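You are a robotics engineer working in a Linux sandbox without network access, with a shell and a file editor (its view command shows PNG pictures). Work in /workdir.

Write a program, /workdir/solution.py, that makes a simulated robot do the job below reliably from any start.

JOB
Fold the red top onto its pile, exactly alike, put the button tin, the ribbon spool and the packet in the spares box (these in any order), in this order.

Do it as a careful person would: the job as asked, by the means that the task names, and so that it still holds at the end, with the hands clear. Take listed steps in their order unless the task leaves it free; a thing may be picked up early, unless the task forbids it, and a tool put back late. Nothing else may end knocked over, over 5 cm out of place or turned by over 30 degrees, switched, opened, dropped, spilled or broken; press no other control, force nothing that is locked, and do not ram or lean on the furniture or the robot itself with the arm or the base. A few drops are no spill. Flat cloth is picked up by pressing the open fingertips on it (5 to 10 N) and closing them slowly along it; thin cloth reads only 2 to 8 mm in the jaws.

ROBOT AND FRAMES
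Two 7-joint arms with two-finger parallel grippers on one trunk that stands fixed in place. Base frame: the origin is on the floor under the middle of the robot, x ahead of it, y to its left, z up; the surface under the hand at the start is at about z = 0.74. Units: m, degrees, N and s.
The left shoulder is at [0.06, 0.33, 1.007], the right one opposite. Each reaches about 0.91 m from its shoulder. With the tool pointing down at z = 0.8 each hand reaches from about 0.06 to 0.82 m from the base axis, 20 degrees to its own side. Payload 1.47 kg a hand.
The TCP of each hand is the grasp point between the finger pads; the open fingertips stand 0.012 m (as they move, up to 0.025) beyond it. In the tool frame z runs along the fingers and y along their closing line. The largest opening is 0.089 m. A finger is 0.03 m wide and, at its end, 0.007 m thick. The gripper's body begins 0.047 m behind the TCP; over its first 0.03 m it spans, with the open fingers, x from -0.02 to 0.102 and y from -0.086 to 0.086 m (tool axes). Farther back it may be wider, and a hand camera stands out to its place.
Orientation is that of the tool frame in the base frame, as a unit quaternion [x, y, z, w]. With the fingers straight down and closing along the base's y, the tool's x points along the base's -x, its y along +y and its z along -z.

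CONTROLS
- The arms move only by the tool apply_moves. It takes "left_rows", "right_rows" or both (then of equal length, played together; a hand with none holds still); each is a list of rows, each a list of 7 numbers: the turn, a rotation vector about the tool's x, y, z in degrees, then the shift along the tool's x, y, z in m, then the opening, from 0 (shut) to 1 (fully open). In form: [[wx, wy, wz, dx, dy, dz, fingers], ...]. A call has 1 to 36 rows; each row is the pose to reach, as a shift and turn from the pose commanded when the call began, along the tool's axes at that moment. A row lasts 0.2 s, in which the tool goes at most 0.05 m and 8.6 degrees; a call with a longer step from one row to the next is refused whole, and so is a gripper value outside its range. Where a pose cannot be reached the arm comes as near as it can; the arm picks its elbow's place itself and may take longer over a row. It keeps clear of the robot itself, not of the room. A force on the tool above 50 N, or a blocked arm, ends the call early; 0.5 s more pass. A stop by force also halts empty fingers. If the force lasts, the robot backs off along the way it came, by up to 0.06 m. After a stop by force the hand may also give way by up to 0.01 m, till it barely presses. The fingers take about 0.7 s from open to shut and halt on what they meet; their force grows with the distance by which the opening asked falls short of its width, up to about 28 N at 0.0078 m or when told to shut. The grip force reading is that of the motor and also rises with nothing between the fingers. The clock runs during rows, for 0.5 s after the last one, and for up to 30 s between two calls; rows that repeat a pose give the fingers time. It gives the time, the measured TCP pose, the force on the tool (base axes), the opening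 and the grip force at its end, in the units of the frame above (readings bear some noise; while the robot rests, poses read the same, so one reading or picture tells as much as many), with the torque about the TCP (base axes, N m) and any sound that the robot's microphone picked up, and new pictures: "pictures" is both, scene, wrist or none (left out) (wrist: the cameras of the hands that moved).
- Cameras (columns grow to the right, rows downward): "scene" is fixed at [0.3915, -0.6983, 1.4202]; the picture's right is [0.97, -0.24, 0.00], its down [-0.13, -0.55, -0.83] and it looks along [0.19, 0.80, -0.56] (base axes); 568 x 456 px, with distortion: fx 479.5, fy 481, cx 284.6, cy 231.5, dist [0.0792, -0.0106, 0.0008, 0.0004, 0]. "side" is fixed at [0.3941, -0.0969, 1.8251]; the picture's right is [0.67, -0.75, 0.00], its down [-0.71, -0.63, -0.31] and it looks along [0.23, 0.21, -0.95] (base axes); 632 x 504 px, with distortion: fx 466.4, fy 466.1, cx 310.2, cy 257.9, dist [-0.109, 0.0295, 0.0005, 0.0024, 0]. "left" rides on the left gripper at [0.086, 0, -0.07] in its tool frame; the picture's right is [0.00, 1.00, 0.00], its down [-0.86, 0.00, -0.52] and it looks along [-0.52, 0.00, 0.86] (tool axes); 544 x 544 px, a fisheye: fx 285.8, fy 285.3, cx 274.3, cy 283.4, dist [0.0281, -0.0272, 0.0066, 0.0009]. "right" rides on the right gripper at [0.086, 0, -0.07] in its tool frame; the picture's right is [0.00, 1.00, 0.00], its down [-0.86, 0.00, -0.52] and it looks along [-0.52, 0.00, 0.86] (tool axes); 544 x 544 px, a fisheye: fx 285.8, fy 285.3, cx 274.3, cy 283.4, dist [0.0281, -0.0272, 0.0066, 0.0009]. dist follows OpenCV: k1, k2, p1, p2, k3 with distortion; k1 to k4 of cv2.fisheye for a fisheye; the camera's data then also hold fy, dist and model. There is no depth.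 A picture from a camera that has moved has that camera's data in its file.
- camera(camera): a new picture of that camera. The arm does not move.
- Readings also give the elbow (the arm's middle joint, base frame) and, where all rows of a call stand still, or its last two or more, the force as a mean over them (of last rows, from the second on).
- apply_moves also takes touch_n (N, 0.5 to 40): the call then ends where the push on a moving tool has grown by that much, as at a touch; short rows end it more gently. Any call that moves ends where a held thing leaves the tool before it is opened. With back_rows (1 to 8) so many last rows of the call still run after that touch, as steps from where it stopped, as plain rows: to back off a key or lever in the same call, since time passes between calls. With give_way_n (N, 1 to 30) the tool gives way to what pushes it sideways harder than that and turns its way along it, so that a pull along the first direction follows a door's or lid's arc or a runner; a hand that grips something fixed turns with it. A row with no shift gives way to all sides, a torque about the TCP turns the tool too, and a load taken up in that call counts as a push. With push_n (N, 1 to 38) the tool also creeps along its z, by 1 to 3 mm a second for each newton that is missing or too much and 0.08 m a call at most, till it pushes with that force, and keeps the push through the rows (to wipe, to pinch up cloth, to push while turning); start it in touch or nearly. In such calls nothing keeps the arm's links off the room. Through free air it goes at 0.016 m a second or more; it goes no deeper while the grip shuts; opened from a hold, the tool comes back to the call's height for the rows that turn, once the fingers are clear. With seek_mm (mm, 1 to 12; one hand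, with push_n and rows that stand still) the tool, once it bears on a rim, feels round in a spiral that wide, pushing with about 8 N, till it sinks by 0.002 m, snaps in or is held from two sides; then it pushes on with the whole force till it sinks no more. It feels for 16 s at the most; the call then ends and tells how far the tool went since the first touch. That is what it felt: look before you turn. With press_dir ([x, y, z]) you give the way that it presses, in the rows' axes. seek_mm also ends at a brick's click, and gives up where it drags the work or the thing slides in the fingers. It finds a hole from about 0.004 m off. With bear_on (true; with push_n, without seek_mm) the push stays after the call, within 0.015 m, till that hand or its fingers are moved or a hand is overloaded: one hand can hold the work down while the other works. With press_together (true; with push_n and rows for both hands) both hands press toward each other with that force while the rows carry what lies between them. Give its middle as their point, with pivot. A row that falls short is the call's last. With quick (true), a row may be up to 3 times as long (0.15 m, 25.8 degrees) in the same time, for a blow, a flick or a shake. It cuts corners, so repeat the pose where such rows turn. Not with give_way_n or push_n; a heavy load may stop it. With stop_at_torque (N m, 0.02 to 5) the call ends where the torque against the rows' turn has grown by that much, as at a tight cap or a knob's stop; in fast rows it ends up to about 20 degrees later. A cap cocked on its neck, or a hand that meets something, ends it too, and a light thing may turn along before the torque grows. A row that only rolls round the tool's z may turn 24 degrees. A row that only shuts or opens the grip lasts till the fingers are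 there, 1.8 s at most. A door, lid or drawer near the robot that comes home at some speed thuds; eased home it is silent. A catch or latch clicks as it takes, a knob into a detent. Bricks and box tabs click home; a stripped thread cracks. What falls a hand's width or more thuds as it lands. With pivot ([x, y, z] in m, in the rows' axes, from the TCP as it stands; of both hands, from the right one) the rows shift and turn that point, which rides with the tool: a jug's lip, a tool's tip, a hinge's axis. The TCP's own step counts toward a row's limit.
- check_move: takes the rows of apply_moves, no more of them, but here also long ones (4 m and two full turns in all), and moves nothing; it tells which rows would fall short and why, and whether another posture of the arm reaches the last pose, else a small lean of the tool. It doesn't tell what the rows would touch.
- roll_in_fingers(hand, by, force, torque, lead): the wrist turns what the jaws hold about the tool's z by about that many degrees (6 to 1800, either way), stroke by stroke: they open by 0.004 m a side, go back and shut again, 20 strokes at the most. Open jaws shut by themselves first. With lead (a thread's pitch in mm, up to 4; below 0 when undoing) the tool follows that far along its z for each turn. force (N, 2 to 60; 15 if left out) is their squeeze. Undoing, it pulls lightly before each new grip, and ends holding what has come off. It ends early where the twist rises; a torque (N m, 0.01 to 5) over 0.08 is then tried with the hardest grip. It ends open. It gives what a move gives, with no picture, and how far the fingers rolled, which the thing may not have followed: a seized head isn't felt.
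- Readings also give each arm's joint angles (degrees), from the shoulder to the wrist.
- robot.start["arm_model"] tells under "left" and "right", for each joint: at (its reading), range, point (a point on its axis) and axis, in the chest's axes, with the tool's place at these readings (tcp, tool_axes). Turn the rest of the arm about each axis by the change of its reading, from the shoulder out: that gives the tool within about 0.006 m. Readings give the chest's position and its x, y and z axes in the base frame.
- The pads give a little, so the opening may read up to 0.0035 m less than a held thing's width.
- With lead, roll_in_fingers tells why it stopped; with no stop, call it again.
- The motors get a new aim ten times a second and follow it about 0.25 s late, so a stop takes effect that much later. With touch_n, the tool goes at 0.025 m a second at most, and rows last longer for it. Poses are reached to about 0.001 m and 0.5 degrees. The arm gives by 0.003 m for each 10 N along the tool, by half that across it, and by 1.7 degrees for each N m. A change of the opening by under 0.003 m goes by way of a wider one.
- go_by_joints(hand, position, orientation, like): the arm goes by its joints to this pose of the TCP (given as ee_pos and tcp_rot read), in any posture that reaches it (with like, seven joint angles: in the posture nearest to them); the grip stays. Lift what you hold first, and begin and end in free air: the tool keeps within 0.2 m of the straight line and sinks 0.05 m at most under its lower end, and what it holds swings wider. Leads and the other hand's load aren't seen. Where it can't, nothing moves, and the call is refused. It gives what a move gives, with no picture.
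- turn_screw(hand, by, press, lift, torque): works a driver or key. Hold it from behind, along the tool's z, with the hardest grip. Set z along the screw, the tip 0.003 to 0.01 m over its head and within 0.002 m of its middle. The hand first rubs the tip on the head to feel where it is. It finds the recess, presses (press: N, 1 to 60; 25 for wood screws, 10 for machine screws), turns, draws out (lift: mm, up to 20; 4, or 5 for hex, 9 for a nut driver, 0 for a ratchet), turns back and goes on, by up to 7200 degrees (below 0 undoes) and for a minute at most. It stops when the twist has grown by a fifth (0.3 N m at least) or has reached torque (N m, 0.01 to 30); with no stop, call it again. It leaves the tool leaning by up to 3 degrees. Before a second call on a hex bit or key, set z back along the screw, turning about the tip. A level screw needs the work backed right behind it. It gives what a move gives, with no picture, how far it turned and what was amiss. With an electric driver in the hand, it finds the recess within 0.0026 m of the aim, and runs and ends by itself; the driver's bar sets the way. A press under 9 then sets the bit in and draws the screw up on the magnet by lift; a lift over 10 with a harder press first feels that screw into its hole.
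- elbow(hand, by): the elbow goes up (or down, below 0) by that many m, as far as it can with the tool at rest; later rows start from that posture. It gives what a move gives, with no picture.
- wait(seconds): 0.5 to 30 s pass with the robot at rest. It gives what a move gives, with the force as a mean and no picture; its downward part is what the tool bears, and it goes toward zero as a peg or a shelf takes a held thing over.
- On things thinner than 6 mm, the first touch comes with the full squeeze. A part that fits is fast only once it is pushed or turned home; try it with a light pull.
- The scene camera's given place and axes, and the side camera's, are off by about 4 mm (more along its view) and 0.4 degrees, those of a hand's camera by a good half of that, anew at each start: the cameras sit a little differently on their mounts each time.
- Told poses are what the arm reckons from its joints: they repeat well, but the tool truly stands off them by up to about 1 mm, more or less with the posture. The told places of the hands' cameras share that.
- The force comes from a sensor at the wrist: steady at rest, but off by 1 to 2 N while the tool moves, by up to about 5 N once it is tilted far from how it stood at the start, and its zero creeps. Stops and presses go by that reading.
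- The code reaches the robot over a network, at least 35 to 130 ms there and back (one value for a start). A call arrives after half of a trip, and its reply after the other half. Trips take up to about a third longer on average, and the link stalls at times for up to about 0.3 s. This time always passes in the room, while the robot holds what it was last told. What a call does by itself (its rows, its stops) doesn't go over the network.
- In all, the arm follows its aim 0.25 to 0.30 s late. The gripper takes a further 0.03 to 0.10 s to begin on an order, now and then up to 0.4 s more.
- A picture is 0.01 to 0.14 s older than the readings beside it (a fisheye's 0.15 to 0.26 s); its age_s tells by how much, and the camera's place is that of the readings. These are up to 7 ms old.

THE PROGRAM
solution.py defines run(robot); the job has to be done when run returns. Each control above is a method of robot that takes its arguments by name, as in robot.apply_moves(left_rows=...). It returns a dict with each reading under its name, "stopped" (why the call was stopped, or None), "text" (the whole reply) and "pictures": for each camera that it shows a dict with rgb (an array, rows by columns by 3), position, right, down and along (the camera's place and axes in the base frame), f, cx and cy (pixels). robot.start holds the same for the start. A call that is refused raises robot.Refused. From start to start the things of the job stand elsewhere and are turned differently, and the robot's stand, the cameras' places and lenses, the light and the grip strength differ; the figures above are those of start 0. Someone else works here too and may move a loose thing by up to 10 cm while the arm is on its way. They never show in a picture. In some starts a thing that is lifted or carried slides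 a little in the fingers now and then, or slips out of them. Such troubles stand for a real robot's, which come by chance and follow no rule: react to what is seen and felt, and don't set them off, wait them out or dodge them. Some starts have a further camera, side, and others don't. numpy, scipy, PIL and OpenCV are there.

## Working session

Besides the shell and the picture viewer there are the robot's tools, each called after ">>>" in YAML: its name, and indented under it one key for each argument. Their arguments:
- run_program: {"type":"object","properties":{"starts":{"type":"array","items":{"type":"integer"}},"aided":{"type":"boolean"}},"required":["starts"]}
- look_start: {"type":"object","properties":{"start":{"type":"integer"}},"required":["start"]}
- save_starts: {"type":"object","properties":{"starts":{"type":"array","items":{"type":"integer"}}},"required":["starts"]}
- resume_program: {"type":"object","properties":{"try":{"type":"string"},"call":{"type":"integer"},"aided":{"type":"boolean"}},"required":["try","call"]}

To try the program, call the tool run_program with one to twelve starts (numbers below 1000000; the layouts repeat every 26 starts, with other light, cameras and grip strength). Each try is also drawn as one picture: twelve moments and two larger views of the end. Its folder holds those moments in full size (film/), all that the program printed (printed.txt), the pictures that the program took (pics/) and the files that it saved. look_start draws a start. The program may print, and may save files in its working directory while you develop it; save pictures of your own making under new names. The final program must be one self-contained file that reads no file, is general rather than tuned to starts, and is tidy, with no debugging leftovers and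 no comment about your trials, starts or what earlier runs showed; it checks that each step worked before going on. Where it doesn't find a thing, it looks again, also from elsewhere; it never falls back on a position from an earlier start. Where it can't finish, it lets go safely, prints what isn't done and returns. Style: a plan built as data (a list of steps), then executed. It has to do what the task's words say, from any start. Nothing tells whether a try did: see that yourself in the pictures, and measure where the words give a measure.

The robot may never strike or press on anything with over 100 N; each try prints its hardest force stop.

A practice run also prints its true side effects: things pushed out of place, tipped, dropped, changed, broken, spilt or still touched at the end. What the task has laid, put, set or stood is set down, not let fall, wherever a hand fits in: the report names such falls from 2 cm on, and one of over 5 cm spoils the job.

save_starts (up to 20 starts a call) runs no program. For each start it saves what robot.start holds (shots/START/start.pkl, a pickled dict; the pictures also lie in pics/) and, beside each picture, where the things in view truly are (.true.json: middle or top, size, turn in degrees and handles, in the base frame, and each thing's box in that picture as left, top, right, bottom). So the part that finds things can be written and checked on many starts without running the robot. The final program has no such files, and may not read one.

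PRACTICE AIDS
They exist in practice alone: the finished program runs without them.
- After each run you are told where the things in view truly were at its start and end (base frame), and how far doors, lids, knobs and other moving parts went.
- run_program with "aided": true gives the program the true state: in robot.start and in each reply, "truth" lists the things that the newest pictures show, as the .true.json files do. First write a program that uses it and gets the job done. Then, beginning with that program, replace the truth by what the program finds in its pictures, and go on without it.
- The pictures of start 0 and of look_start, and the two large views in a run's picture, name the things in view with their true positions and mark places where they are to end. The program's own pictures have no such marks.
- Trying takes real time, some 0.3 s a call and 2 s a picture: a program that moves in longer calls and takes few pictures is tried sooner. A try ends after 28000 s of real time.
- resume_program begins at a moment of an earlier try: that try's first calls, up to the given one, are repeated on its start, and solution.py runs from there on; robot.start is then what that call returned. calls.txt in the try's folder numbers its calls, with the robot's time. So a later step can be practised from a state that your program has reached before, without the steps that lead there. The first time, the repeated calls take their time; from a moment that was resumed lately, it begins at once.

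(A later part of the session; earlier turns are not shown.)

View /workdir/dev/a.png

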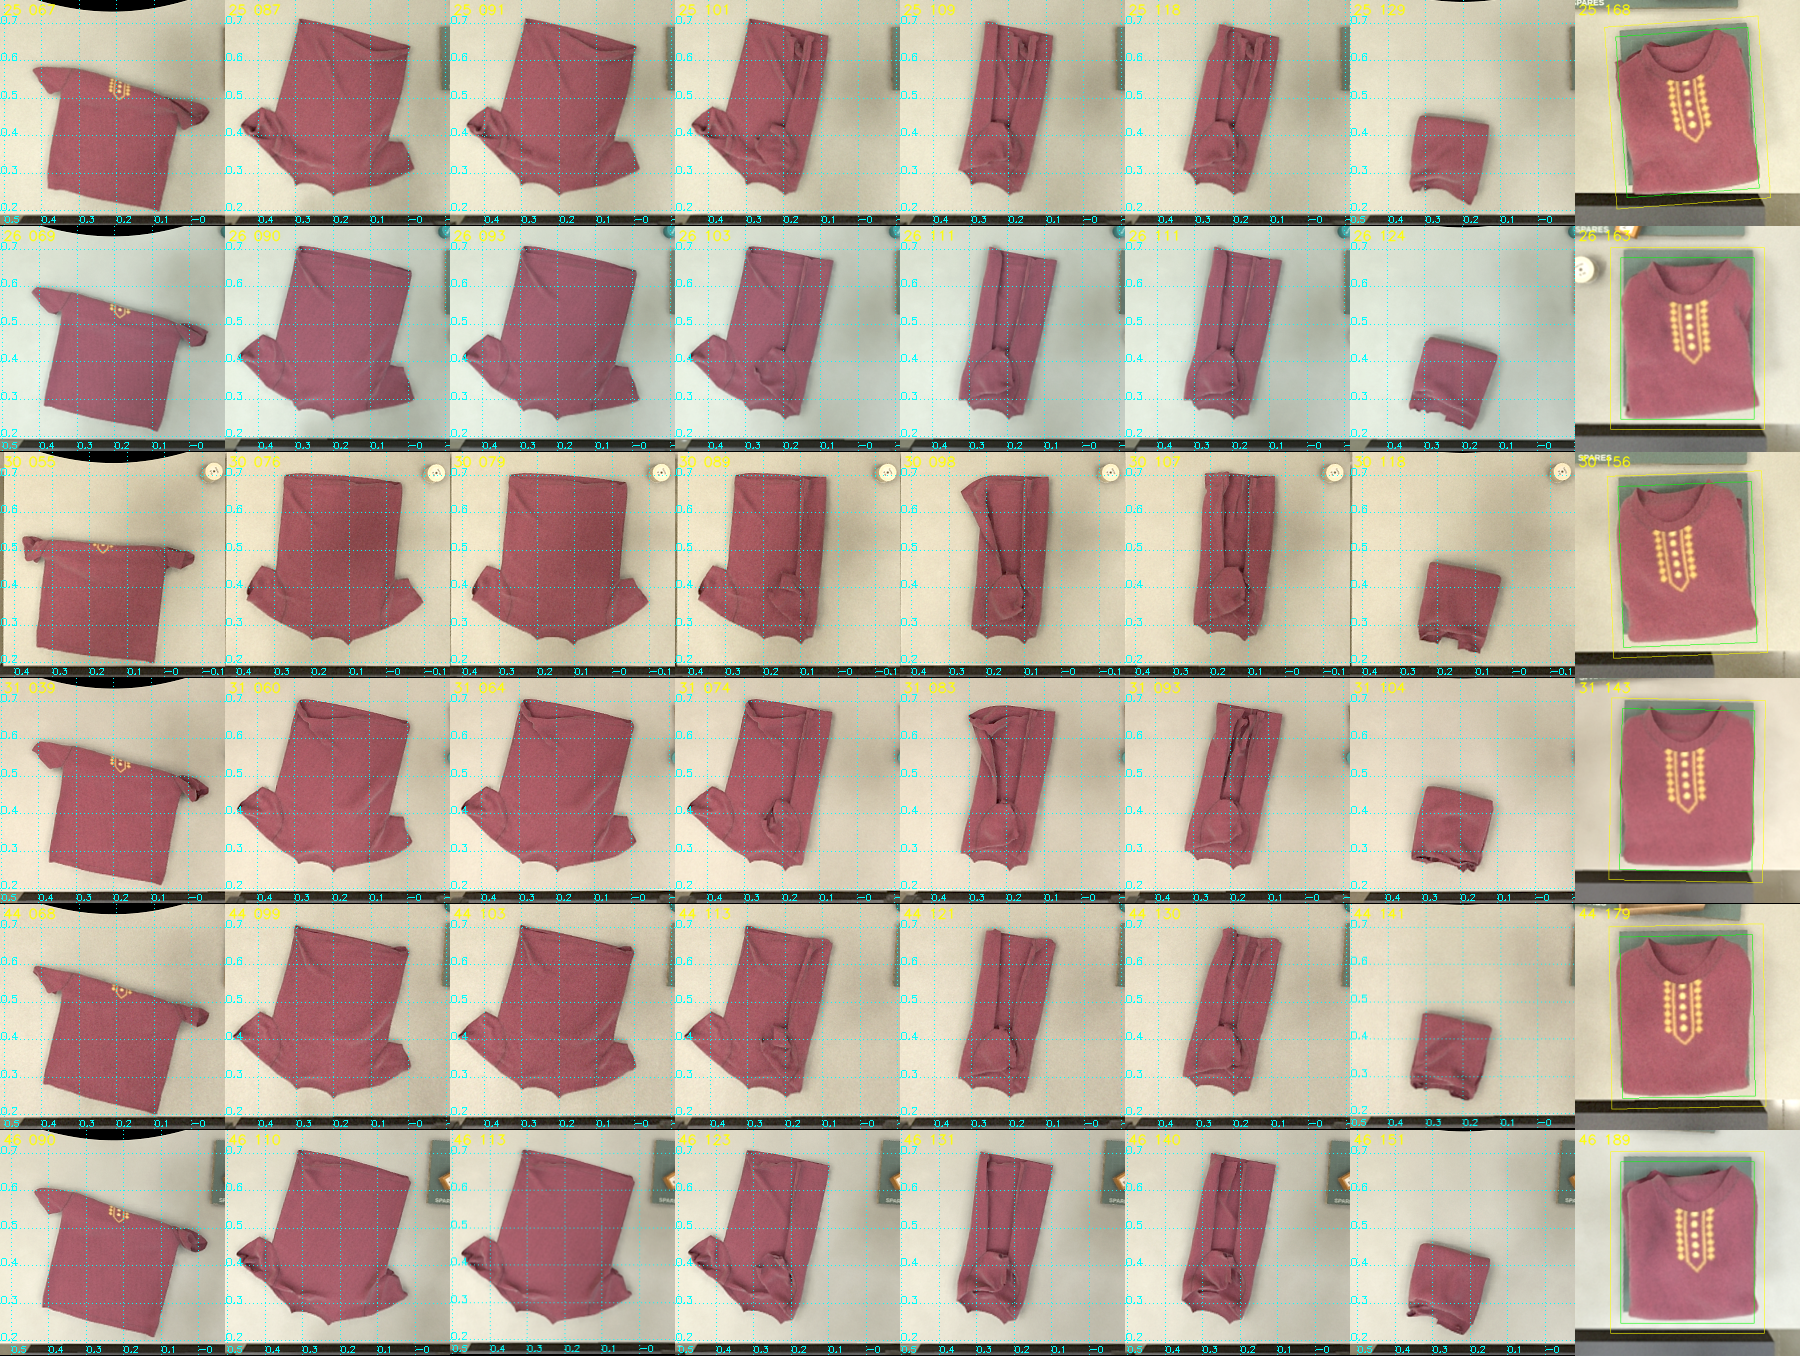

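View /workdir/dev/b.png

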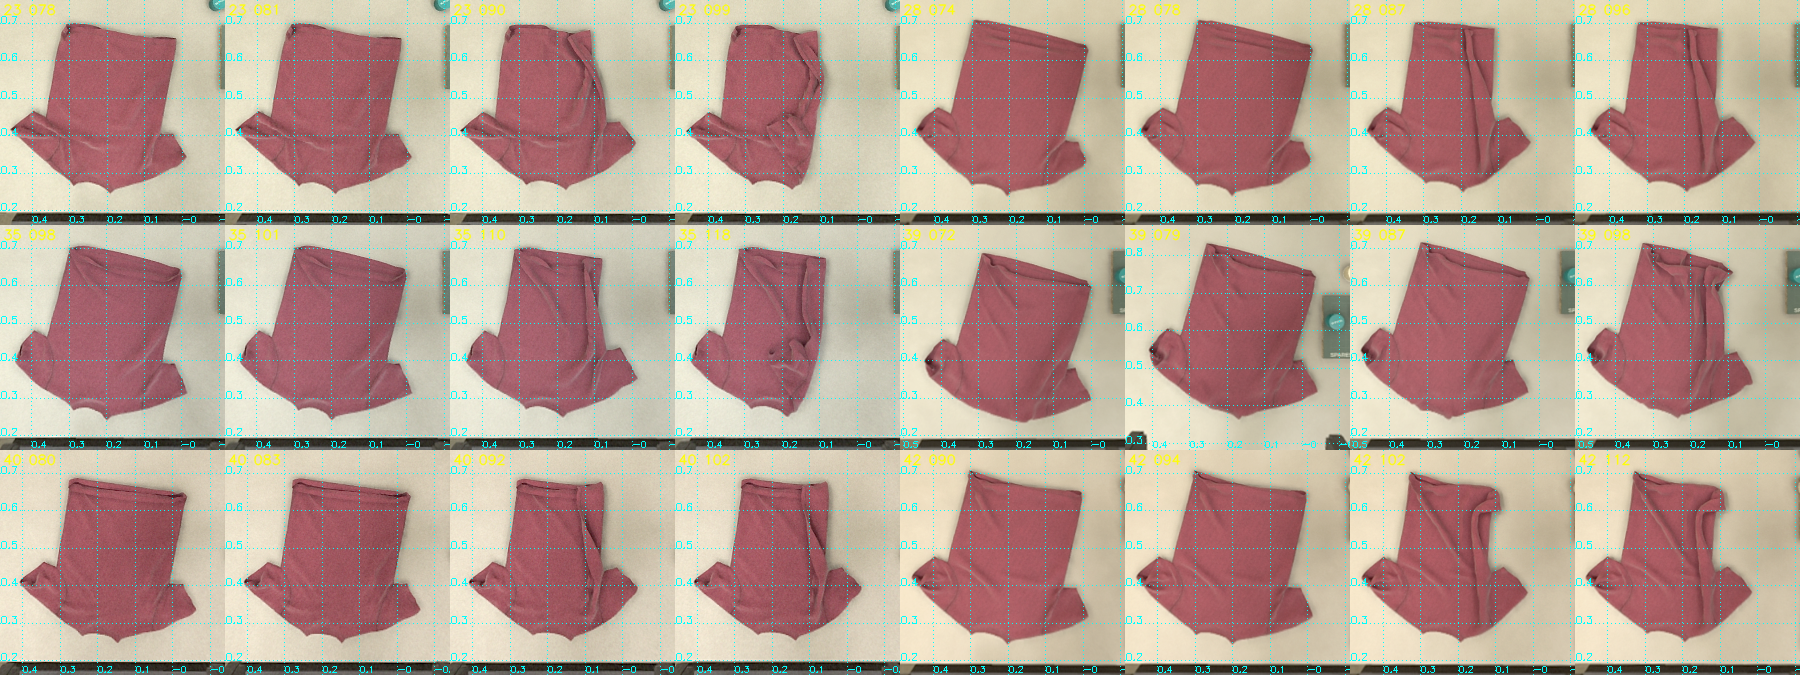

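```bash
cd /workdir/dev && wc -l *.py && cat mk.sh && cat c1_base.py
```

```text
   13 bite.py
  301 c1_base.py
  111 c1b_things.py
  360 c2_cloth.py
  184 c3_spares.py
   52 c4_plan.py
    5 crop.py
   18 dig.py
   25 e21.py
   34 fake.py
   15 fin.py
   44 geo.py
   13 hem.py
   13 hem0.py
   47 hook.py
    1 keys.py
   30 kin.py
  220 lib.py
    2 mkkeys.py
   17 mont.py
    5 ov.py
    1 piles.py
   10 sc.py
   23 show.py
   19 t_col.py
   19 t_feat.py
   20 t_feat2.py
   17 t_feat3.py
   12 t_heap.py
   16 t_on.py
    6 t_pile.py
   11 t_things.py
   42 x1.py
 1706 total
cd /workdir/dev; python mkkeys.py; cat c1_base.py c1b_things.py c3_spares.py c2_cloth.py c4_plan.py keys.py hook.py $1 > ../solution.py
"""Fold the red top onto its pile, then put the three spares into the spares box."""
import math
from collections import namedtuple
from contextlib import suppress
from itertools import chain, product

import cv2
import numpy as np
from scipy import ndimage
from scipy.spatial.transform import Rotation

TABLE = 0.74
HANDS = ("left", "right")
SIDE = {"left": 1, "right": -1}
SHOULDER = {hand: np.array([0.06, 0.33 * side, 1.007]) for hand, side in SIDE.items()}
JAW = 0.089  # largest opening
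TIP = 0.024  # the shut fingertips stand this far beyond the TCP
KEEP = math.nan  # in a waypoint: leave this number as it is


class Trouble(Exception):
    """A step did not go as planned."""


# ---------------------------------------------------------------- geometry

def unit(degrees):
    return np.array([math.cos(math.radians(degrees)), math.sin(math.radians(degrees))])


def heading(vector):
    return math.degrees(math.atan2(vector[1], vector[0]))


def length(vector):
    return float(np.linalg.norm(vector))


def turned(vector, degrees):
    return length(vector) * unit(heading(vector) + degrees)


def wrap(degrees, period=360):
    return (degrees + period / 2) % period - period / 2


def pose(xy=(KEEP, KEEP), z=KEEP, yaw=KEEP, lean=(KEEP, KEEP), grip=KEEP):
    """A hand's pose: fingertip place, turn about the vertical, lean of the fingers, opening.

    At yaw 180 the fingers close along y and the camera is on the far side.
    The lean is a horizontal vector, in degrees, toward which the fingers point.
    """
    return np.array([*xy, z, yaw, *lean, grip], float)


def rotation(state):
    tilt = Rotation.from_rotvec([state[5], -state[4], 0], degrees=True)
    return tilt * Rotation.from_euler("z", state[3], degrees=True) * Rotation.from_quat([0, 1, 0, 0])


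def tcp(state):
    return state[:3] - rotation(state).apply([0, 0, TIP])


def clearance(state):
    """How far the lowest corner of the fingertips lies under the pose's point."""
    half = state[6] * JAW / 2
    short = 0.054 - math.sqrt(0.055 ** 2 - (half - 0.009) ** 2)
    corners = [[a * 0.011, b * (half + 0.004), -short] for a in (-1, 1) for b in (-1, 1)]
    return -rotation(state).apply(corners)[:, 2].min()


def raised(states, rise=0.0):
    """These hands' poses, lifted till the lowest corner of each is that far over the pose's point."""
    return {hand: state + pose((0, 0), clearance(state) + rise, 0, (0, 0), 0) for hand, state in states.items()}


def misfit(hand, state):
    """By how much a pose has the wrist too near to the shoulder, and by how much too far from it."""
    along = rotation(state).apply([0, 0, 1])
    arm = state[:3] - (TIP + 0.247) * along - SHOULDER[hand]
    stretch = math.hypot(arm @ along, length(arm - (arm @ along) * along) - 0.076)
    return max(0, 0.215 - length(arm)), max(0, stretch - 0.625)


def reach(hand, xy, z, yaw, lean=(0, 0), grip=KEEP, level=False):
    """That pose, leaning as much more or less as the arm needs.

    With level, both fingertips stay at one height, and the hand turns if that is not enough.
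    """
    out = unit(heading(xy - SHOULDER[hand][:2]))

    def leaning(more, swing):
        way = unit(yaw + swing) * np.sign(unit(yaw + swing) @ out) if level else out
        return pose(xy, z, yaw + swing, turned(lean, swing) + more * way, grip)

    def strain(option):
        return sum(map(abs, option)) + 3000 * sum(misfit(hand, leaning(*option)))

    options = product(range(-10, 18, 2), range(-40, 41, 10)) if level else product(range(-20, 42, 2), [0])
    state = leaning(*min(options, key=strain)) if strain((0, 0)) > 0 else leaning(0, 0)
    state[:2] -= out * max(0, misfit(hand, state)[1] - 0.005) * 1.1
    return state


# ---------------------------------------------------------------- moving

class Arms:
    """Moves both hands through waypoints given in the base frame."""

    def __init__(self, robot):
        self.robot = robot
        self.reading = robot.start
        self.state = {}
        for hand in HANDS:
            width = self.width(hand)
            self.state[hand] = pose(grip=min(1.0, width / JAW) if width > 0.015 else 0.0)
            self.measure(hand)

    def width(self, hand):
        return self.reading[hand + "_gripper_width"]

    def force(self, hand):
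        return np.array(self.reading[hand + "_wrist_force"])

    def measure(self, hand):
        turn = Rotation.from_quat(self.reading[hand + "_tcp_rot"])
        along = turn.apply([0, 0, 1])
        place = self.reading[hand + "_ee_pos"] + TIP * along
        lean = math.degrees(math.acos(min(1.0, -along[2]))) * unit(heading(along))
        yaw = -(rotation(pose(yaw=0, lean=lean)).inv() * turn).as_rotvec(degrees=True)[2]
        about = heading(place - SHOULDER[hand]) + 180 + SIDE[hand] * self.reading[hand + "_joint angles"][6]
        self.state[hand] = pose(place[:2], place[2], about + wrap(yaw - about), lean, self.state[hand][6])

    def rows(self, hand, track):
        origin, back = tcp(self.state[hand]), rotation(self.state[hand]).inv()
        return [np.r_[(back * rotation(state)).as_rotvec(degrees=True), back.apply(tcp(state) - origin),
                      np.clip(state[6], 0, 1)].tolist() for state in track]

    def tracks(self, waypoints, speed, spin):
        now = {hand: self.state[hand] for hand in HANDS if any(hand in point for point in waypoints)}
        tracks = {hand: [] for hand in now}
        for point in waypoints:
            steps = {hand: np.nan_to_num(point.get(hand, pose()) - now[hand]) for hand in now}
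            count = point.get("rows", 1)
            for step in steps.values():
                turn = math.hypot(abs(step[3]) + 0.4 * length(step[4:6]), length(step[4:6]))
                count = max(count, math.ceil(length(step[:3]) / (0.2 * point.get("speed", speed))), math.ceil(turn / spin))
            for hand, step in steps.items():
                tracks[hand] += [now[hand] + step * (i + 1) / count for i in range(count)]
                now[hand] = tracks[hand][-1]
        return tracks

    def move(self, *waypoints, speed=0.22, **options):
        """Each waypoint maps hands to poses; "rows" and "speed" in it slow that stretch down."""
        tracks = self.tracks(waypoints, speed, 24 if options.get("quick") else 8)
        for first in range(0, max(map(len, tracks.values())), 36):
            part = {hand: track[first:first + 36] for hand, track in tracks.items()}
            rows = {hand + "_rows": self.rows(hand, track) for hand, track in part.items()}
            self.reading = self.robot.apply_moves(**rows, **options)
            stopped = self.reading["stopped"]
            missed = max(length(tcp(track[-1]) - self.reading[hand + "_ee_pos"]) for hand, track in part.items())
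            for hand, track in part.items():
                self.state[hand] = track[-1].copy()
                if stopped or missed > 0.012 or "push_n" in options:
                    self.measure(hand)
            if stopped and "touch_n" in options and "left the tool" not in stopped:
                return
            if stopped or (missed > 0.035 and "push_n" not in options):
                raise Trouble(stopped or "a hand fell short of its pose")

    def settle(self, hand, goal):
        """Go to a pose in free air by the joints, which also brings the elbow back upright."""
        side, bearing = SIDE[hand], heading(goal[:2] - SHOULDER[hand][:2])
        try:
            self.reading = self.robot.go_by_joints(
                hand=hand, position=tcp(goal).tolist(), orientation=rotation(goal).as_quat().tolist(),
                like=[-side * bearing, -10, 0, 110, 0, 80, side * (goal[3] - 180 - bearing)])
            self.measure(hand)
        except self.robot.Refused:
            self.move({hand: goal})

    def rise(self, z):
        low = {hand: reach(hand, state[:2], z, state[3], state[4:6]) for hand, state in self.state.items() if state[2] < z}
        if low:
            self.move(low)

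    def lift_off(self):
        """Open both hands a little and raise them."""
        for _ in range(3):
            with suppress(Trouble):
                self.move({hand: pose(z=state[2] + 0.005, grip=min(1, self.width(hand) / JAW + 0.12))
                           for hand, state in self.state.items()})
                return self.rise(0.9)

    def let_go(self):
        """Set down whatever is held, and lift the hands off."""
        holding = [hand for hand in HANDS if self.state[hand][6] == 0 and self.width(hand) > 0.001]
        if holding:
            with suppress(Trouble):
                self.move({hand: pose(z=TABLE + 0.004) for hand in holding}, speed=0.1, touch_n=3)
        self.lift_off()

    def touch(self, hand, slow_from, lowest):
        """Go down till the hand meets something; tells the height of its fingertips then."""
        self.move({hand: pose(z=slow_from), "speed": 0.025}, {hand: pose(z=lowest), "speed": 0.01}, touch_n=3)
        return self.state[hand][2] - clearance(self.state[hand])

    def picture(self, hand):
        return self.robot.camera(camera=hand)["pictures"][hand]

    def look(self, hand, xy, z=1.13):
        """A picture from above a place, with the other hand out of the way."""
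        goals = {arm: parked(arm) for arm in HANDS if arm != hand} | {hand: reach(hand, xy, z, 180, grip=1)}
        self.rise(0.9)
        for arm, goal in goals.items():
            if abs(self.reading[arm + "_joint angles"][2]) > 40:
                self.settle(arm, goal)
        if not all(np.allclose(self.state[arm], goal) for arm, goal in goals.items()):
            self.move(goals, {hand: pose()})
        return self.picture(hand)


def parked(hand):
    return pose((0.44, 0.3 * SIDE[hand]), 1.05, 180, (0, 0), 1)


# ---------------------------------------------------------------- seeing

def project(picture, points):
    """Pixel places of base-frame points; far outside the picture where they aren't in view."""
    rays = np.asarray(points, float) - picture["position"]
    x, y, z = (rays @ np.asarray(picture[axis]) for axis in ("right", "down", "along"))
    radius = np.hypot(x, y) + 1e-12
    angle = np.arctan2(radius, z)
    scale = angle * np.polyval([*picture["dist"][3::-1], 1], angle ** 2) / radius
    pixels = np.stack([picture["f"] * scale * x + picture["cx"], picture["fy"] * scale * y + picture["cy"]], -1)
    return np.where(angle[..., None] < 1.2, pixels, -99).astype(np.float32)


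def sample(picture, xy, z):
    """The picture's colours at a grid of places on the level z."""
    pixels = project(picture, np.dstack([xy, np.broadcast_to(z, xy.shape[:2])]))
    return cv2.remap(picture["rgb"].astype(np.float32), pixels[..., 0], pixels[..., 1], cv2.INTER_LINEAR)


def grid(x_range, y_range, step):
    return np.dstack(np.meshgrid(np.arange(*x_range, step), np.arange(*y_range, step), indexing="ij"))


def table_colour(picture):
    colours = sample(picture, grid((0.3, 0.95), (-0.6, 0.42), 0.01), TABLE).reshape(-1, 3)
    colours = colours[colours.min(1) > 0]
    return np.median(colours[colours[:, 1] >= np.median(colours[:, 1])], axis=0)


def tints(picture, xy, z):
    """Colours as shares of the table's, which takes out the light and the camera's cast."""
    return sample(picture, xy, z) / table_colour(picture)


def red_patches(picture, z=TABLE + 0.004, x_range=(0.1, 0.96), y_range=(-0.65, 0.68), step=0.002):
    """The places covered by each piece of red cloth, as it would lie on the level z; largest first."""
    xy = grid(x_range, y_range, step)
    red, green, blue = np.moveaxis(cv2.GaussianBlur(tints(picture, xy, z), (0, 0), 0.7), -1, 0)
    mask = (red > 1.5 * green + 0.02) & (blue > 0.97 * green)
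    labels, count = ndimage.label(ndimage.binary_opening(ndimage.binary_fill_holes(mask)))
    patches = [xy[labels == label] for label in range(1, count + 1)]
    return sorted((patch for patch in patches if len(patch) * step ** 2 > 0.008), key=len, reverse=True)


def farthest(points, way):
    """The point that lies farthest in a direction."""
    reach_out = points @ way
    return points[reach_out > reach_out.max() - 0.002].mean(0)


def table_edges(picture):
    """The table's near edge (x) and its left edge (y)."""
    xy = grid((0.1, 0.75), (0.0, 0.75), 0.003)
    light = tints(picture, xy, TABLE)[..., 1]
    along = np.percentile(light[:, :130], 85, axis=1)
    across = np.median(light[80:], axis=0)
    near = np.argmax(along[3:90] - along[:87]) + 2
    left = np.argmax(across[120:-3] - across[123:]) + 121
    return xy[near, 0, 0], xy[0, left, 1]


def heap_ends(patch):
    """The two places of a heap that lie farthest apart, the nearer one first."""
    hull = cv2.convexHull(patch.astype(np.float32))[:, 0].astype(float)
    spans = np.linalg.norm(hull[:, None] - hull, axis=2)
    return sorted(hull[list(np.unravel_index(spans.argmax(), spans.shape))], key=lambda end: end[0])


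def pattern(picture, patch, z):
    """The places on a piece of red cloth where its yellow print shows."""
    places = patch[None, np.linalg.norm(patch - patch.mean(0), axis=1) < 0.085]
    red, green, blue = tints(picture, places, z)[0].T
    return places[0, (green > 1.25 * blue) & (red > 1.4 * blue)]
```

```bash
cd /workdir/dev && cat c2_cloth.py
```

```text
# ---------------------------------------------------------------- the red top

V = {}
Nip = namedtuple("Nip", "anchor outward yaw lean")  # where the inner finger stays, and the way to the outer one
UPRIGHT = np.zeros(2)


class Flat:
    """A top that lies flat: u runs from its shoulders to its hem, v to the left of its middle line."""

    def __init__(self, patch, angle=0):
        self.patch, self.origin, self.angle = patch, patch.mean(0), angle
        self.align(0, 0)

    def align(self, slope, shift):
        """Move the middle line, and measure the cloth along it."""
        self.origin = self.origin + shift * unit(self.angle + 90)
        self.angle += math.degrees(math.atan(slope))
        self.u, self.v = unit(self.angle), unit(self.angle + 90)
        u, v = (self.patch - self.origin) @ self.u, (self.patch - self.origin) @ self.v
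        if abs(v).min() > 0.01:
            raise Trouble("the red top doesn't lie straight")
        neck, hem = np.percentile(u[abs(v) < 0.08], [0, 100])
        self.origin, self.length, self.points = self.origin + neck * self.u, hem - neck, np.c_[u - neck, v]

    def centred(self, first, last):
        """With the middle line between the sides, along a stretch given in shares of the length."""
        for _ in range(2):
            self.align(*(self.line(1, first, last) + self.line(-1, first, last)) / 2)
        return self

    def at(self, u, v):
        return self.origin + u * self.u + v * self.v

    def edge(self, side, u, within=0.003):
        """How far the cloth reaches out to one side."""
        return np.max(side * self.points[abs(self.points[:, 0] - u) < within, 1], initial=0)

    def ends(self, v):
        """Where the cloth begins and ends, from the shoulders."""
        cut = self.points[abs(self.points[:, 1] - v) < 0.002, 0]
        return np.min(cut, initial=self.length), np.max(cut, initial=0)

    def line(self, side, first, last):
        """Slope and offset of one side's edge."""
        cuts = self.length * np.linspace(first, last, 12)
        return np.polyfit(cuts, [side * self.edge(side, u) for u in cuts], 1)

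    def collar(self):
        """The middle of the notch that the collar makes in the outline, and its depth."""
        cuts = np.arange(-0.11, 0.11, 0.002)
        outline = np.minimum([self.ends(v)[0] for v in cuts], 0.06)

        def depth(pair):
            return outline[pair[0] + 8:pair[1] - 7].mean() - outline[list(pair)].mean()

        pair = max(((middle - half, middle + half) for middle in range(42, 69) for half in range(21, 30)), key=depth)
        return cuts[list(pair)].mean(), depth(pair)


def sleeve_end(points, way):
    """The middle of a sleeve, a finger's bite from its end."""
    return points[abs(points @ way - (points @ way).max() + 0.033) < 0.003].mean(0)


class Top:
    """The steps that take the red top from a heap to its pile. Each check measures the top for the next step."""

    def __init__(self, arms, table):
        self.arms, self.table = arms, table
        self.heap = self.near = self.neck = self.slant = self.flat = self.packet = self.grown = None
        self.misses = 0

    def note(self, *a):
        pass

    def survey(self):
        """Find the pile, and choose a lane on the table whose far end both hands reach."""
        for hand in reversed(HANDS):
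            self.arms.settle(hand, parked(hand))
        self.table.find_pile()
        picture = self.arms.look("left", (0.45, 0.25))
        self.near, left = table_edges(picture)
        self.neck = np.array([max(self.near + 0.01, 0.255), min(left - 0.28, 0.28)])
        self.slant = heading((0.6, 0.1 - self.neck[1]))
        self.heap = self.cloth(picture).mean(0)
        self.note("lane", self.near, left, self.neck, self.slant)

    def is_found(self):
        return self.heap is not None and self.table.find_all()

    def lane(self, x):
        return self.neck + (x - self.neck[0]) * unit(self.slant) / unit(self.slant)[0]

    def needs(self, xy, margin=0.0):
        """Whether places lie where the top is going to be handled."""
        width = np.interp((xy - self.neck) @ unit(self.slant), (0.4, 0.5), (0.29, 0.195))
        return (((xy - self.neck) @ unit(self.slant - 90) < width + margin)
                | (np.linalg.norm(xy - self.heap, axis=-1) < 0.17 + margin))

    def cloth(self, picture, height=0.004):
        """The places that the top covers, by this picture or else by others."""
        for picture in chain([picture], self.table.views()):
            for patch in red_patches(picture, TABLE + height):
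                if length(patch.mean(0) - self.table.pile.xy) > 0.2:
                    return patch
        raise Trouble("the red top isn't in view")

    def see(self, x=0.5, height=0.004):
        patch = self.cloth(self.arms.look("left", self.lane(x)), height)
        self.note("look")
        return patch

    def nip(self, nips, opening=0.5, height=0.004, least=0.001):
        """Press the open fingertips on the cloth and draw the outer one up to the inner one; deeper after a miss."""
        arms, gap = self.arms, opening * JAW / 2
        down = {hand: reach(hand, nip.anchor + nip.outward * (gap - 0.008 * self.misses), TABLE + height,
                            nip.yaw, nip.lean, opening, level=True) for hand, nip in nips.items()}
        above = {hand: reach(hand, state[:2], TABLE + 0.14, state[3], state[4:6], opening) for hand, state in down.items()}
        shut = {hand: pose(down[hand][:2] - gap * turned(nip.outward, down[hand][3] - nip.yaw), grip=0)
                for hand, nip in nips.items()}
        arms.move(above, raised(down, 0.016), {**raised(down), "rows": 2})
        arms.move({"rows": 3, **{hand: pose() for hand in nips}}, {"rows": 5, **shut}, push_n=6)
        self.note("shut")
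        self.misses = self.misses + 1 if min(map(arms.width, nips)) < least else 0
        if self.misses:
            self.release({hand: nip.outward for hand, nip in nips.items()}, 0.015)
            raise Trouble("the fingers caught too little cloth")

    def release(self, ways, sweep, lift=0.004, opening=0.35):
        """Open with the inner finger still, stroke the pinched edge out flat, and rise."""
        start, gap = {hand: self.arms.state[hand] for hand in ways}, opening * JAW / 2

        def away(distance, rise):
            return {hand: reach(hand, state[:2] + ways[hand] * distance, state[2] + rise, state[3], state[4:6], opening)
                    for hand, state in start.items()}

        self.note("release")
        self.arms.move(away(0, 0), {**away(gap + sweep, lift), "rows": 3}, away(gap + sweep, 0.1))

    def spread(self):
        """Hang the top between the hands by its sleeve ends and draw it down onto the table."""
        arms, hang = self.arms, self.lane(0.42)
        outward = {hand: unit(self.slant + 90 * side) for hand, side in SIDE.items()}
        patch = self.cloth(arms.look("left", self.heap - (0.06, 0)))
        if np.ptp(patch @ outward["left"]) > 0.36:
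            nips = {hand: Nip(sleeve_end(patch, way), way, 180 + self.slant, UPRIGHT) for hand, way in outward.items()}
            yaws = {hand: 180 + self.slant for hand in HANDS}
        else:
            near, far = heap_ends(patch)
            line = heading(far - near)
            nips = {"left": Nip(near + turned((0.032, 0.013), line), unit(line + 225), line + 135, 20 * unit(line - 45)),
                    "right": Nip(far + turned((-0.032, 0.01), line), unit(line + 8), line + 98, 20 * unit(line + 98))}
            yaws = {"left": 60 + self.slant, "right": 220 + self.slant}
        span = nips["right"].anchor - nips["left"].anchor
        centre = nips["left"].anchor + span / 2

        def both(middle, z, half, share=1.0):
            arm = max(half, length(span) / 2 - 0.01) * unit((1 - share) * (180 + heading(span)) + share * (90 + self.slant))
            return {hand: reach(hand, middle + SIDE[hand] * arm, TABLE + z, (1 - share) * nip.yaw + share * yaws[hand],
                                (1 - share) * nip.lean) for hand, nip in nips.items()}

        def pull():
            return (arms.force("right") - arms.force("left"))[1]

        for hand, nip in nips.items():
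            arms.settle(hand, reach(hand, nip.anchor + 0.03 * nip.outward + (0, 0.1 * SIDE[hand]), 0.95, nip.yaw, nip.lean, 0.5))
        self.note("ready", arms.reading["left_joint angles"])
        self.nip(nips)
        arms.move(both(centre, 0.12, 0.11, 0.05), both(centre, 0.26, 0.15, 0.3),
                  both((centre + hang) / 2, 0.38, 0.18, 0.75), both(hang, 0.4, 0.2))
        slack = min(pull(), 2)
        for half in np.arange(0.212, 0.27, 0.006):
            arms.move(both(hang, 0.4, half))
            if pull() > slack + 2.5:
                break
        self.note("taut", half, slack, pull(), "scene")
        hem = self.lane(self.near - 0.155 * unit(self.slant)[1])
        way = V['lay']
        arms.move(*[both(hem + u * unit(self.slant), z, half - 0.004) for u, z in way], speed=0.2)
        self.release(outward, 0.025, 0.01)

    def is_spread(self):
        """The body lies flat and face up, with the shoulders folded under it."""
        top = self.flat = Flat(self.see(0.42), 180 + self.slant).centred(0.45, 0.85)
        self.note("spread", top.origin, top.angle, top.length, top.edge(1, 0.18))
        return 0.26 < top.length < 0.345 and top.edge(1, 0.18) > 0.135

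    def turn_over(self):
        """Turn the body off the shoulders like a page."""
        top = self.flat
        ahead = -top.u
        hems = {hand: top.at(top.ends(-0.115 * side)[1] - V['bite'], -0.125 * side) for hand, side in SIDE.items()}
        nips = {hand: Nip(hems[hand], top.u, top.angle + 90 * side, 12 * side * top.v) for hand, side in SIDE.items()}
        page = np.mean([(top.origin - hem) @ ahead for hem in hems.values()])
        end = page + max(page, 0.275) + V['drag']
        while max(length(hem + end * ahead - SHOULDER[hand][:2]) for hand, hem in hems.items()) > V['limit']:
            end -= 0.005
        self.note("page", page, end)
        page = min(page, end / 2 - 0.015)

        def both(u, z):
            return raised({hand: reach(hand, nip.anchor + u * ahead - SIDE[hand] * V['widen'] * top.v, TABLE + z, nip.yaw, nip.lean * (1 - u / end), 0)
                           for hand, nip in nips.items()})

        for hand, nip in nips.items():
            self.arms.settle(hand, reach(hand, nip.anchor + 0.06 * ahead, 0.93, nip.yaw, nip.lean, 0.5))
        self.nip(nips)
        way = [(0.1, 0.2), (0.45, 0.62), (1, 0.82), (1.6, V['tail'])]
        while V['diag'] and way:
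            u, z = way.pop(0); self.arms.move(both(u * page, z * page), speed=0.2); self.arms.picture("left"); self.note("diag", "scene")
        self.arms.move(*[both(u * page, z * page * V['high']) for u, z in way], both(end, 0.005), speed=0.2)
        self.release({hand: ahead for hand in HANDS}, 0.04, V['slift'])

    def is_face_down(self, x=0.62):
        top = self.flat = Flat(self.see(x), self.slant).centred(0.55, 0.85)
        top.align(0, top.collar()[0])
        self.note("turned", top.origin, top.angle, top.length, top.collar()[1], top.edge(1, 0.3), top.edge(-1, 0.1, 0.1), top.edge(1, 0.1, 0.1))
        return top.length > 0.32 and min(top.edge(side, 0.08, 0.08) for side in (-1, 1)) > 0.18

    def drag(self, cuts, neck):
        """Slide the flat top till its collar lies at a place, pressing that far from its shoulders."""
        def place(origin, angle):
            return {hand: reach(hand, origin + turned((cuts[hand], 0.105 * side), angle), TABLE + 0.004,
                                180 + angle - 25 * side, grip=0.9, level=True) for hand, side in SIDE.items()}

        down = place(self.flat.origin, self.flat.angle)
        self.arms.move(raised(down, 0.1), raised(down, 0.016), {**raised(down), "rows": 2})
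        self.arms.move({**raised(down), "rows": 3}, raised(place(neck, self.slant)), speed=0.1, push_n=4)
        self.note("slid")
        self.arms.lift_off()

    def draw_near(self):
        self.drag({hand: self.flat.ends(0.105 * side)[0] + 0.018 for hand, side in SIDE.items()}, self.neck)

    def is_near(self):
        return self.is_face_down(0.5) and length(self.flat.origin - self.neck) < 0.06

    def smooth(self):
        """Pull out a pleat or a tucked collar: drag the top away by its hem, and back by its shoulders."""
        if self.flat.length < V['smooth'] or self.flat.collar()[1] < 0.007:
            self.drag({hand: self.flat.length - 0.06 for hand in HANDS}, self.lane(0.41))
            if self.is_face_down():
                self.draw_near()

    def fold_in(self, side, anchor, target, rise, low, sweep):
        outward, yaw = side * self.flat.v, 180 + self.flat.angle
        self.nip({"left": Nip(anchor, outward, yaw, UPRIGHT)})
        self.arms.move(*[{"left": reach("left", anchor + (target - anchor) * share, TABLE + z, yaw, V['flean'] * share * outward)}
                         for share, z in ((0.4, 0.013 + rise), (0.56, 0.013 + rise), (1, low))])
        self.release({"left": -outward}, sweep)

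    def fold_sleeve(self, side):
        """Lay one sleeve across the back, the left one over the right one; the side of the body follows it."""
        top, edge = self.flat, V['edge']
        u, v = sleeve_end(top.points[top.points[:, 0] < 0.26], (0, side))
        self.fold_in(side, top.at(u, v), top.at(u + V['down'], 2 * side * edge - v), 0.9 * (abs(v) - edge),
                     0.03 + 0.005 * side, V['fsweep'])

    def is_sleeve_in(self, side):
        top = self.flat = Flat(self.see(height=0.008), self.flat.angle)
        if side < 0:
            top.align(*top.line(1, 0.55, 0.85) - (0, 0.155))
            top.align(0, top.collar()[0])
        else:
            top.centred(0.14, 0.48)
        self.note("side", top.origin, top.angle, np.array(top.collar()), np.array([[top.edge(s, u, 0.01) for u in (0.06, 0.13, 0.2, 0.3, 0.38)] for s in (-1, 1)]))
        return top.length > 0.33 and top.edge(side, 0.09, 0.09) < 0.125

    def hem_corner(self, side):
        top = self.flat
        return farthest(top.points[top.points[:, 0] > top.length - 0.12] * (1, side), unit(80))

    def fold_seam(self, side):
        """Bring in the corner of the hem if it didn't follow its sleeve."""
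        top, (u, v) = self.flat, self.hem_corner(side)
        if v > 0.1:
            target = top.at(top.length - 0.045, side * np.interp(v, (0.095, 0.15), (0.078, V['starget'])))
            anchor = top.at(u - V['sback'], side * (min(v, top.edge(side, u - V['sback']) + 0.006) - 0.034))
            self.fold_in(side, anchor, target, 0.03 + 0.3 * (v - 0.1), V['slow'], V['ssweep'])

    def is_seam_in(self, side):
        return self.is_sleeve_in(1) and self.hem_corner(side)[1] < 0.118

    def abreast(self, middle, z, angle, apart, grip=KEEP):
        """Both hands side by side, leaning toward each other, their fingers closing along the heading."""
        left = unit(angle + 90)
        return {hand: reach(hand, middle + apart * side * left, z, 180 + 90 * side + angle, -12 * side * left, grip)
                for hand, side in SIDE.items()}

    def nip_end(self, middle, angle, apart, opening, least, pitch=0):
        """Take the far end of the folded cloth with both hands."""
        ahead, left = unit(angle), unit(angle + 90)
        above = self.abreast(middle, 0.95, angle, apart + 0.05, opening)
        self.arms.move({"left": above["left"]})
        self.arms.settle("right", above["right"])
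        self.nip({hand: Nip(middle + apart * side * left, ahead, 180 + 90 * side + angle, pitch * ahead - 12 * side * left)
                  for hand, side in SIDE.items()}, opening, 0.005, least)

    def halve(self):
        """Lay the hem over onto the shoulders."""
        top, bite, fold = self.flat, 0.03, V['fold']
        right, left = (top.edge(side, top.length - 0.035) for side in (-1, 1))
        middle, apart = (left - right) / 2, max(0.052, (left + right) / 2 - 0.022)
        hem = np.median([top.ends(middle + v)[1] for v in (-0.04, 0, 0.04)])
        flap = hem - bite - fold
        self.nip_end(top.at(hem - bite, middle), top.angle, apart, 0.5, 0.002)
        way = [(0.2 * flap, 0.75 * flap), (0.012 - 0.15 * flap, 0.8 * flap), (0.012 - 0.85 * flap, 0.035), (0.012 - flap, 0.014)]
        self.arms.move(*[self.abreast(top.at(fold + u, 0), TABLE + 0.012 + z, top.angle, min(apart, 0.064)) for u, z in way],
                       speed=0.15)
        self.release({hand: -top.u for hand in HANDS}, 0.02)

    def is_halved(self):
        self.packet = Flat(self.see(0.45, 0.014), self.flat.angle)
        return self.packet.length < 0.28

    def stack(self):
        """Hang the packet by its fold and draw it down onto the pile, which turns its front up."""
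        self.table.find_pile()
        arms, pile, top, drop = self.arms, self.table.pile, self.packet, 0.203
        end = np.median([top.ends(v)[1] for v in (-0.05, 0, 0.05)])
        right, left = (top.edge(side, end - 0.03) for side in (-1, 1))
        fold, apart = top.at(end, (left - right) / 2), max(0.052, (left + right) / 2 - 0.022)
        front = fold - self.flat.at(0, self.flat.collar()[0] / 2)
        angle, ahead = heading(front), unit(pile.angle)
        self.note("packet", length(front), top.length, angle - top.angle, left + right)
        self.nip_end(fold - V['kbite'] * unit(angle), angle, apart, 0.7, 0.004, -6)
        lift = [(0.07, TABLE + 0.06), (0.145, TABLE + 0.85 * drop), (0.145, pile.level + drop + 0.04)]
        arms.move(*[self.abreast(fold - back * unit(angle), z, angle, apart) for back, z in lift], speed=0.18)
        self.note("hang", "scene")
        goal = pile.xy - 0.5 * (length(front) - 0.205) * ahead + V['off']
        arms.move(self.abreast(goal + 0.15 * ahead, pile.level + drop + 0.035, pile.angle, apart), speed=0.2)
        way = [(0.15, drop - 0.012), (0.085, drop - 0.03), (0.008, drop - 0.095), (-0.056, 0.042), (-0.073, V['kend'])]
        arms.move(*[self.abreast(goal + x * ahead, pile.level + z, pile.angle, apart) for x, z in way], speed=0.12)
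        self.release({hand: -ahead for hand in HANDS}, V['ksweep'], V['klift'])
        arms.move({"left": pose((0.42, 0.05), 1.02, 220, UPRIGHT), "right": reach("right", pile.xy - (0, 0.05), 1.0, 130)})

    def is_stacked(self):
        """The pile has grown, and its print shows on top."""
        pile, self.grown = self.table.pile, self.table.view_pile(self.table.pile.xy)
        self.note("end", "scene", self.grown.level - pile.level, len(self.grown.pattern))
        self.note("offset", self.grown.xy - pile.xy, pile.outside(self.grown.patch - pile.xy, pile.angle).max(), squareness(self.grown.patch))
        return self.grown.level > pile.level + 0.012 and len(self.grown.pattern) > len(pile.pattern) / 2

    def pat(self):
        """Pat down the middle of the packet and the corners by which it was held."""
        pile = self.table.pile
        for *place, height in V['pats']:
            down = {"right": reach("right", pile.xy + turned(place, pile.angle), pile.level + height, 180 + pile.angle,
                                   grip=0.55, level=True)}
            self.arms.move(raised(down, 0.06), raised(down, 0.02))
            self.arms.move(raised(down), touch_n=8)
            self.note("pat")
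            self.arms.move(raised(down, 0.06))

    def is_neat(self):
        pile = self.table.pile
        return self.is_stacked() and pile.outside(self.grown.patch - pile.xy, pile.angle).max() < 0.03
```

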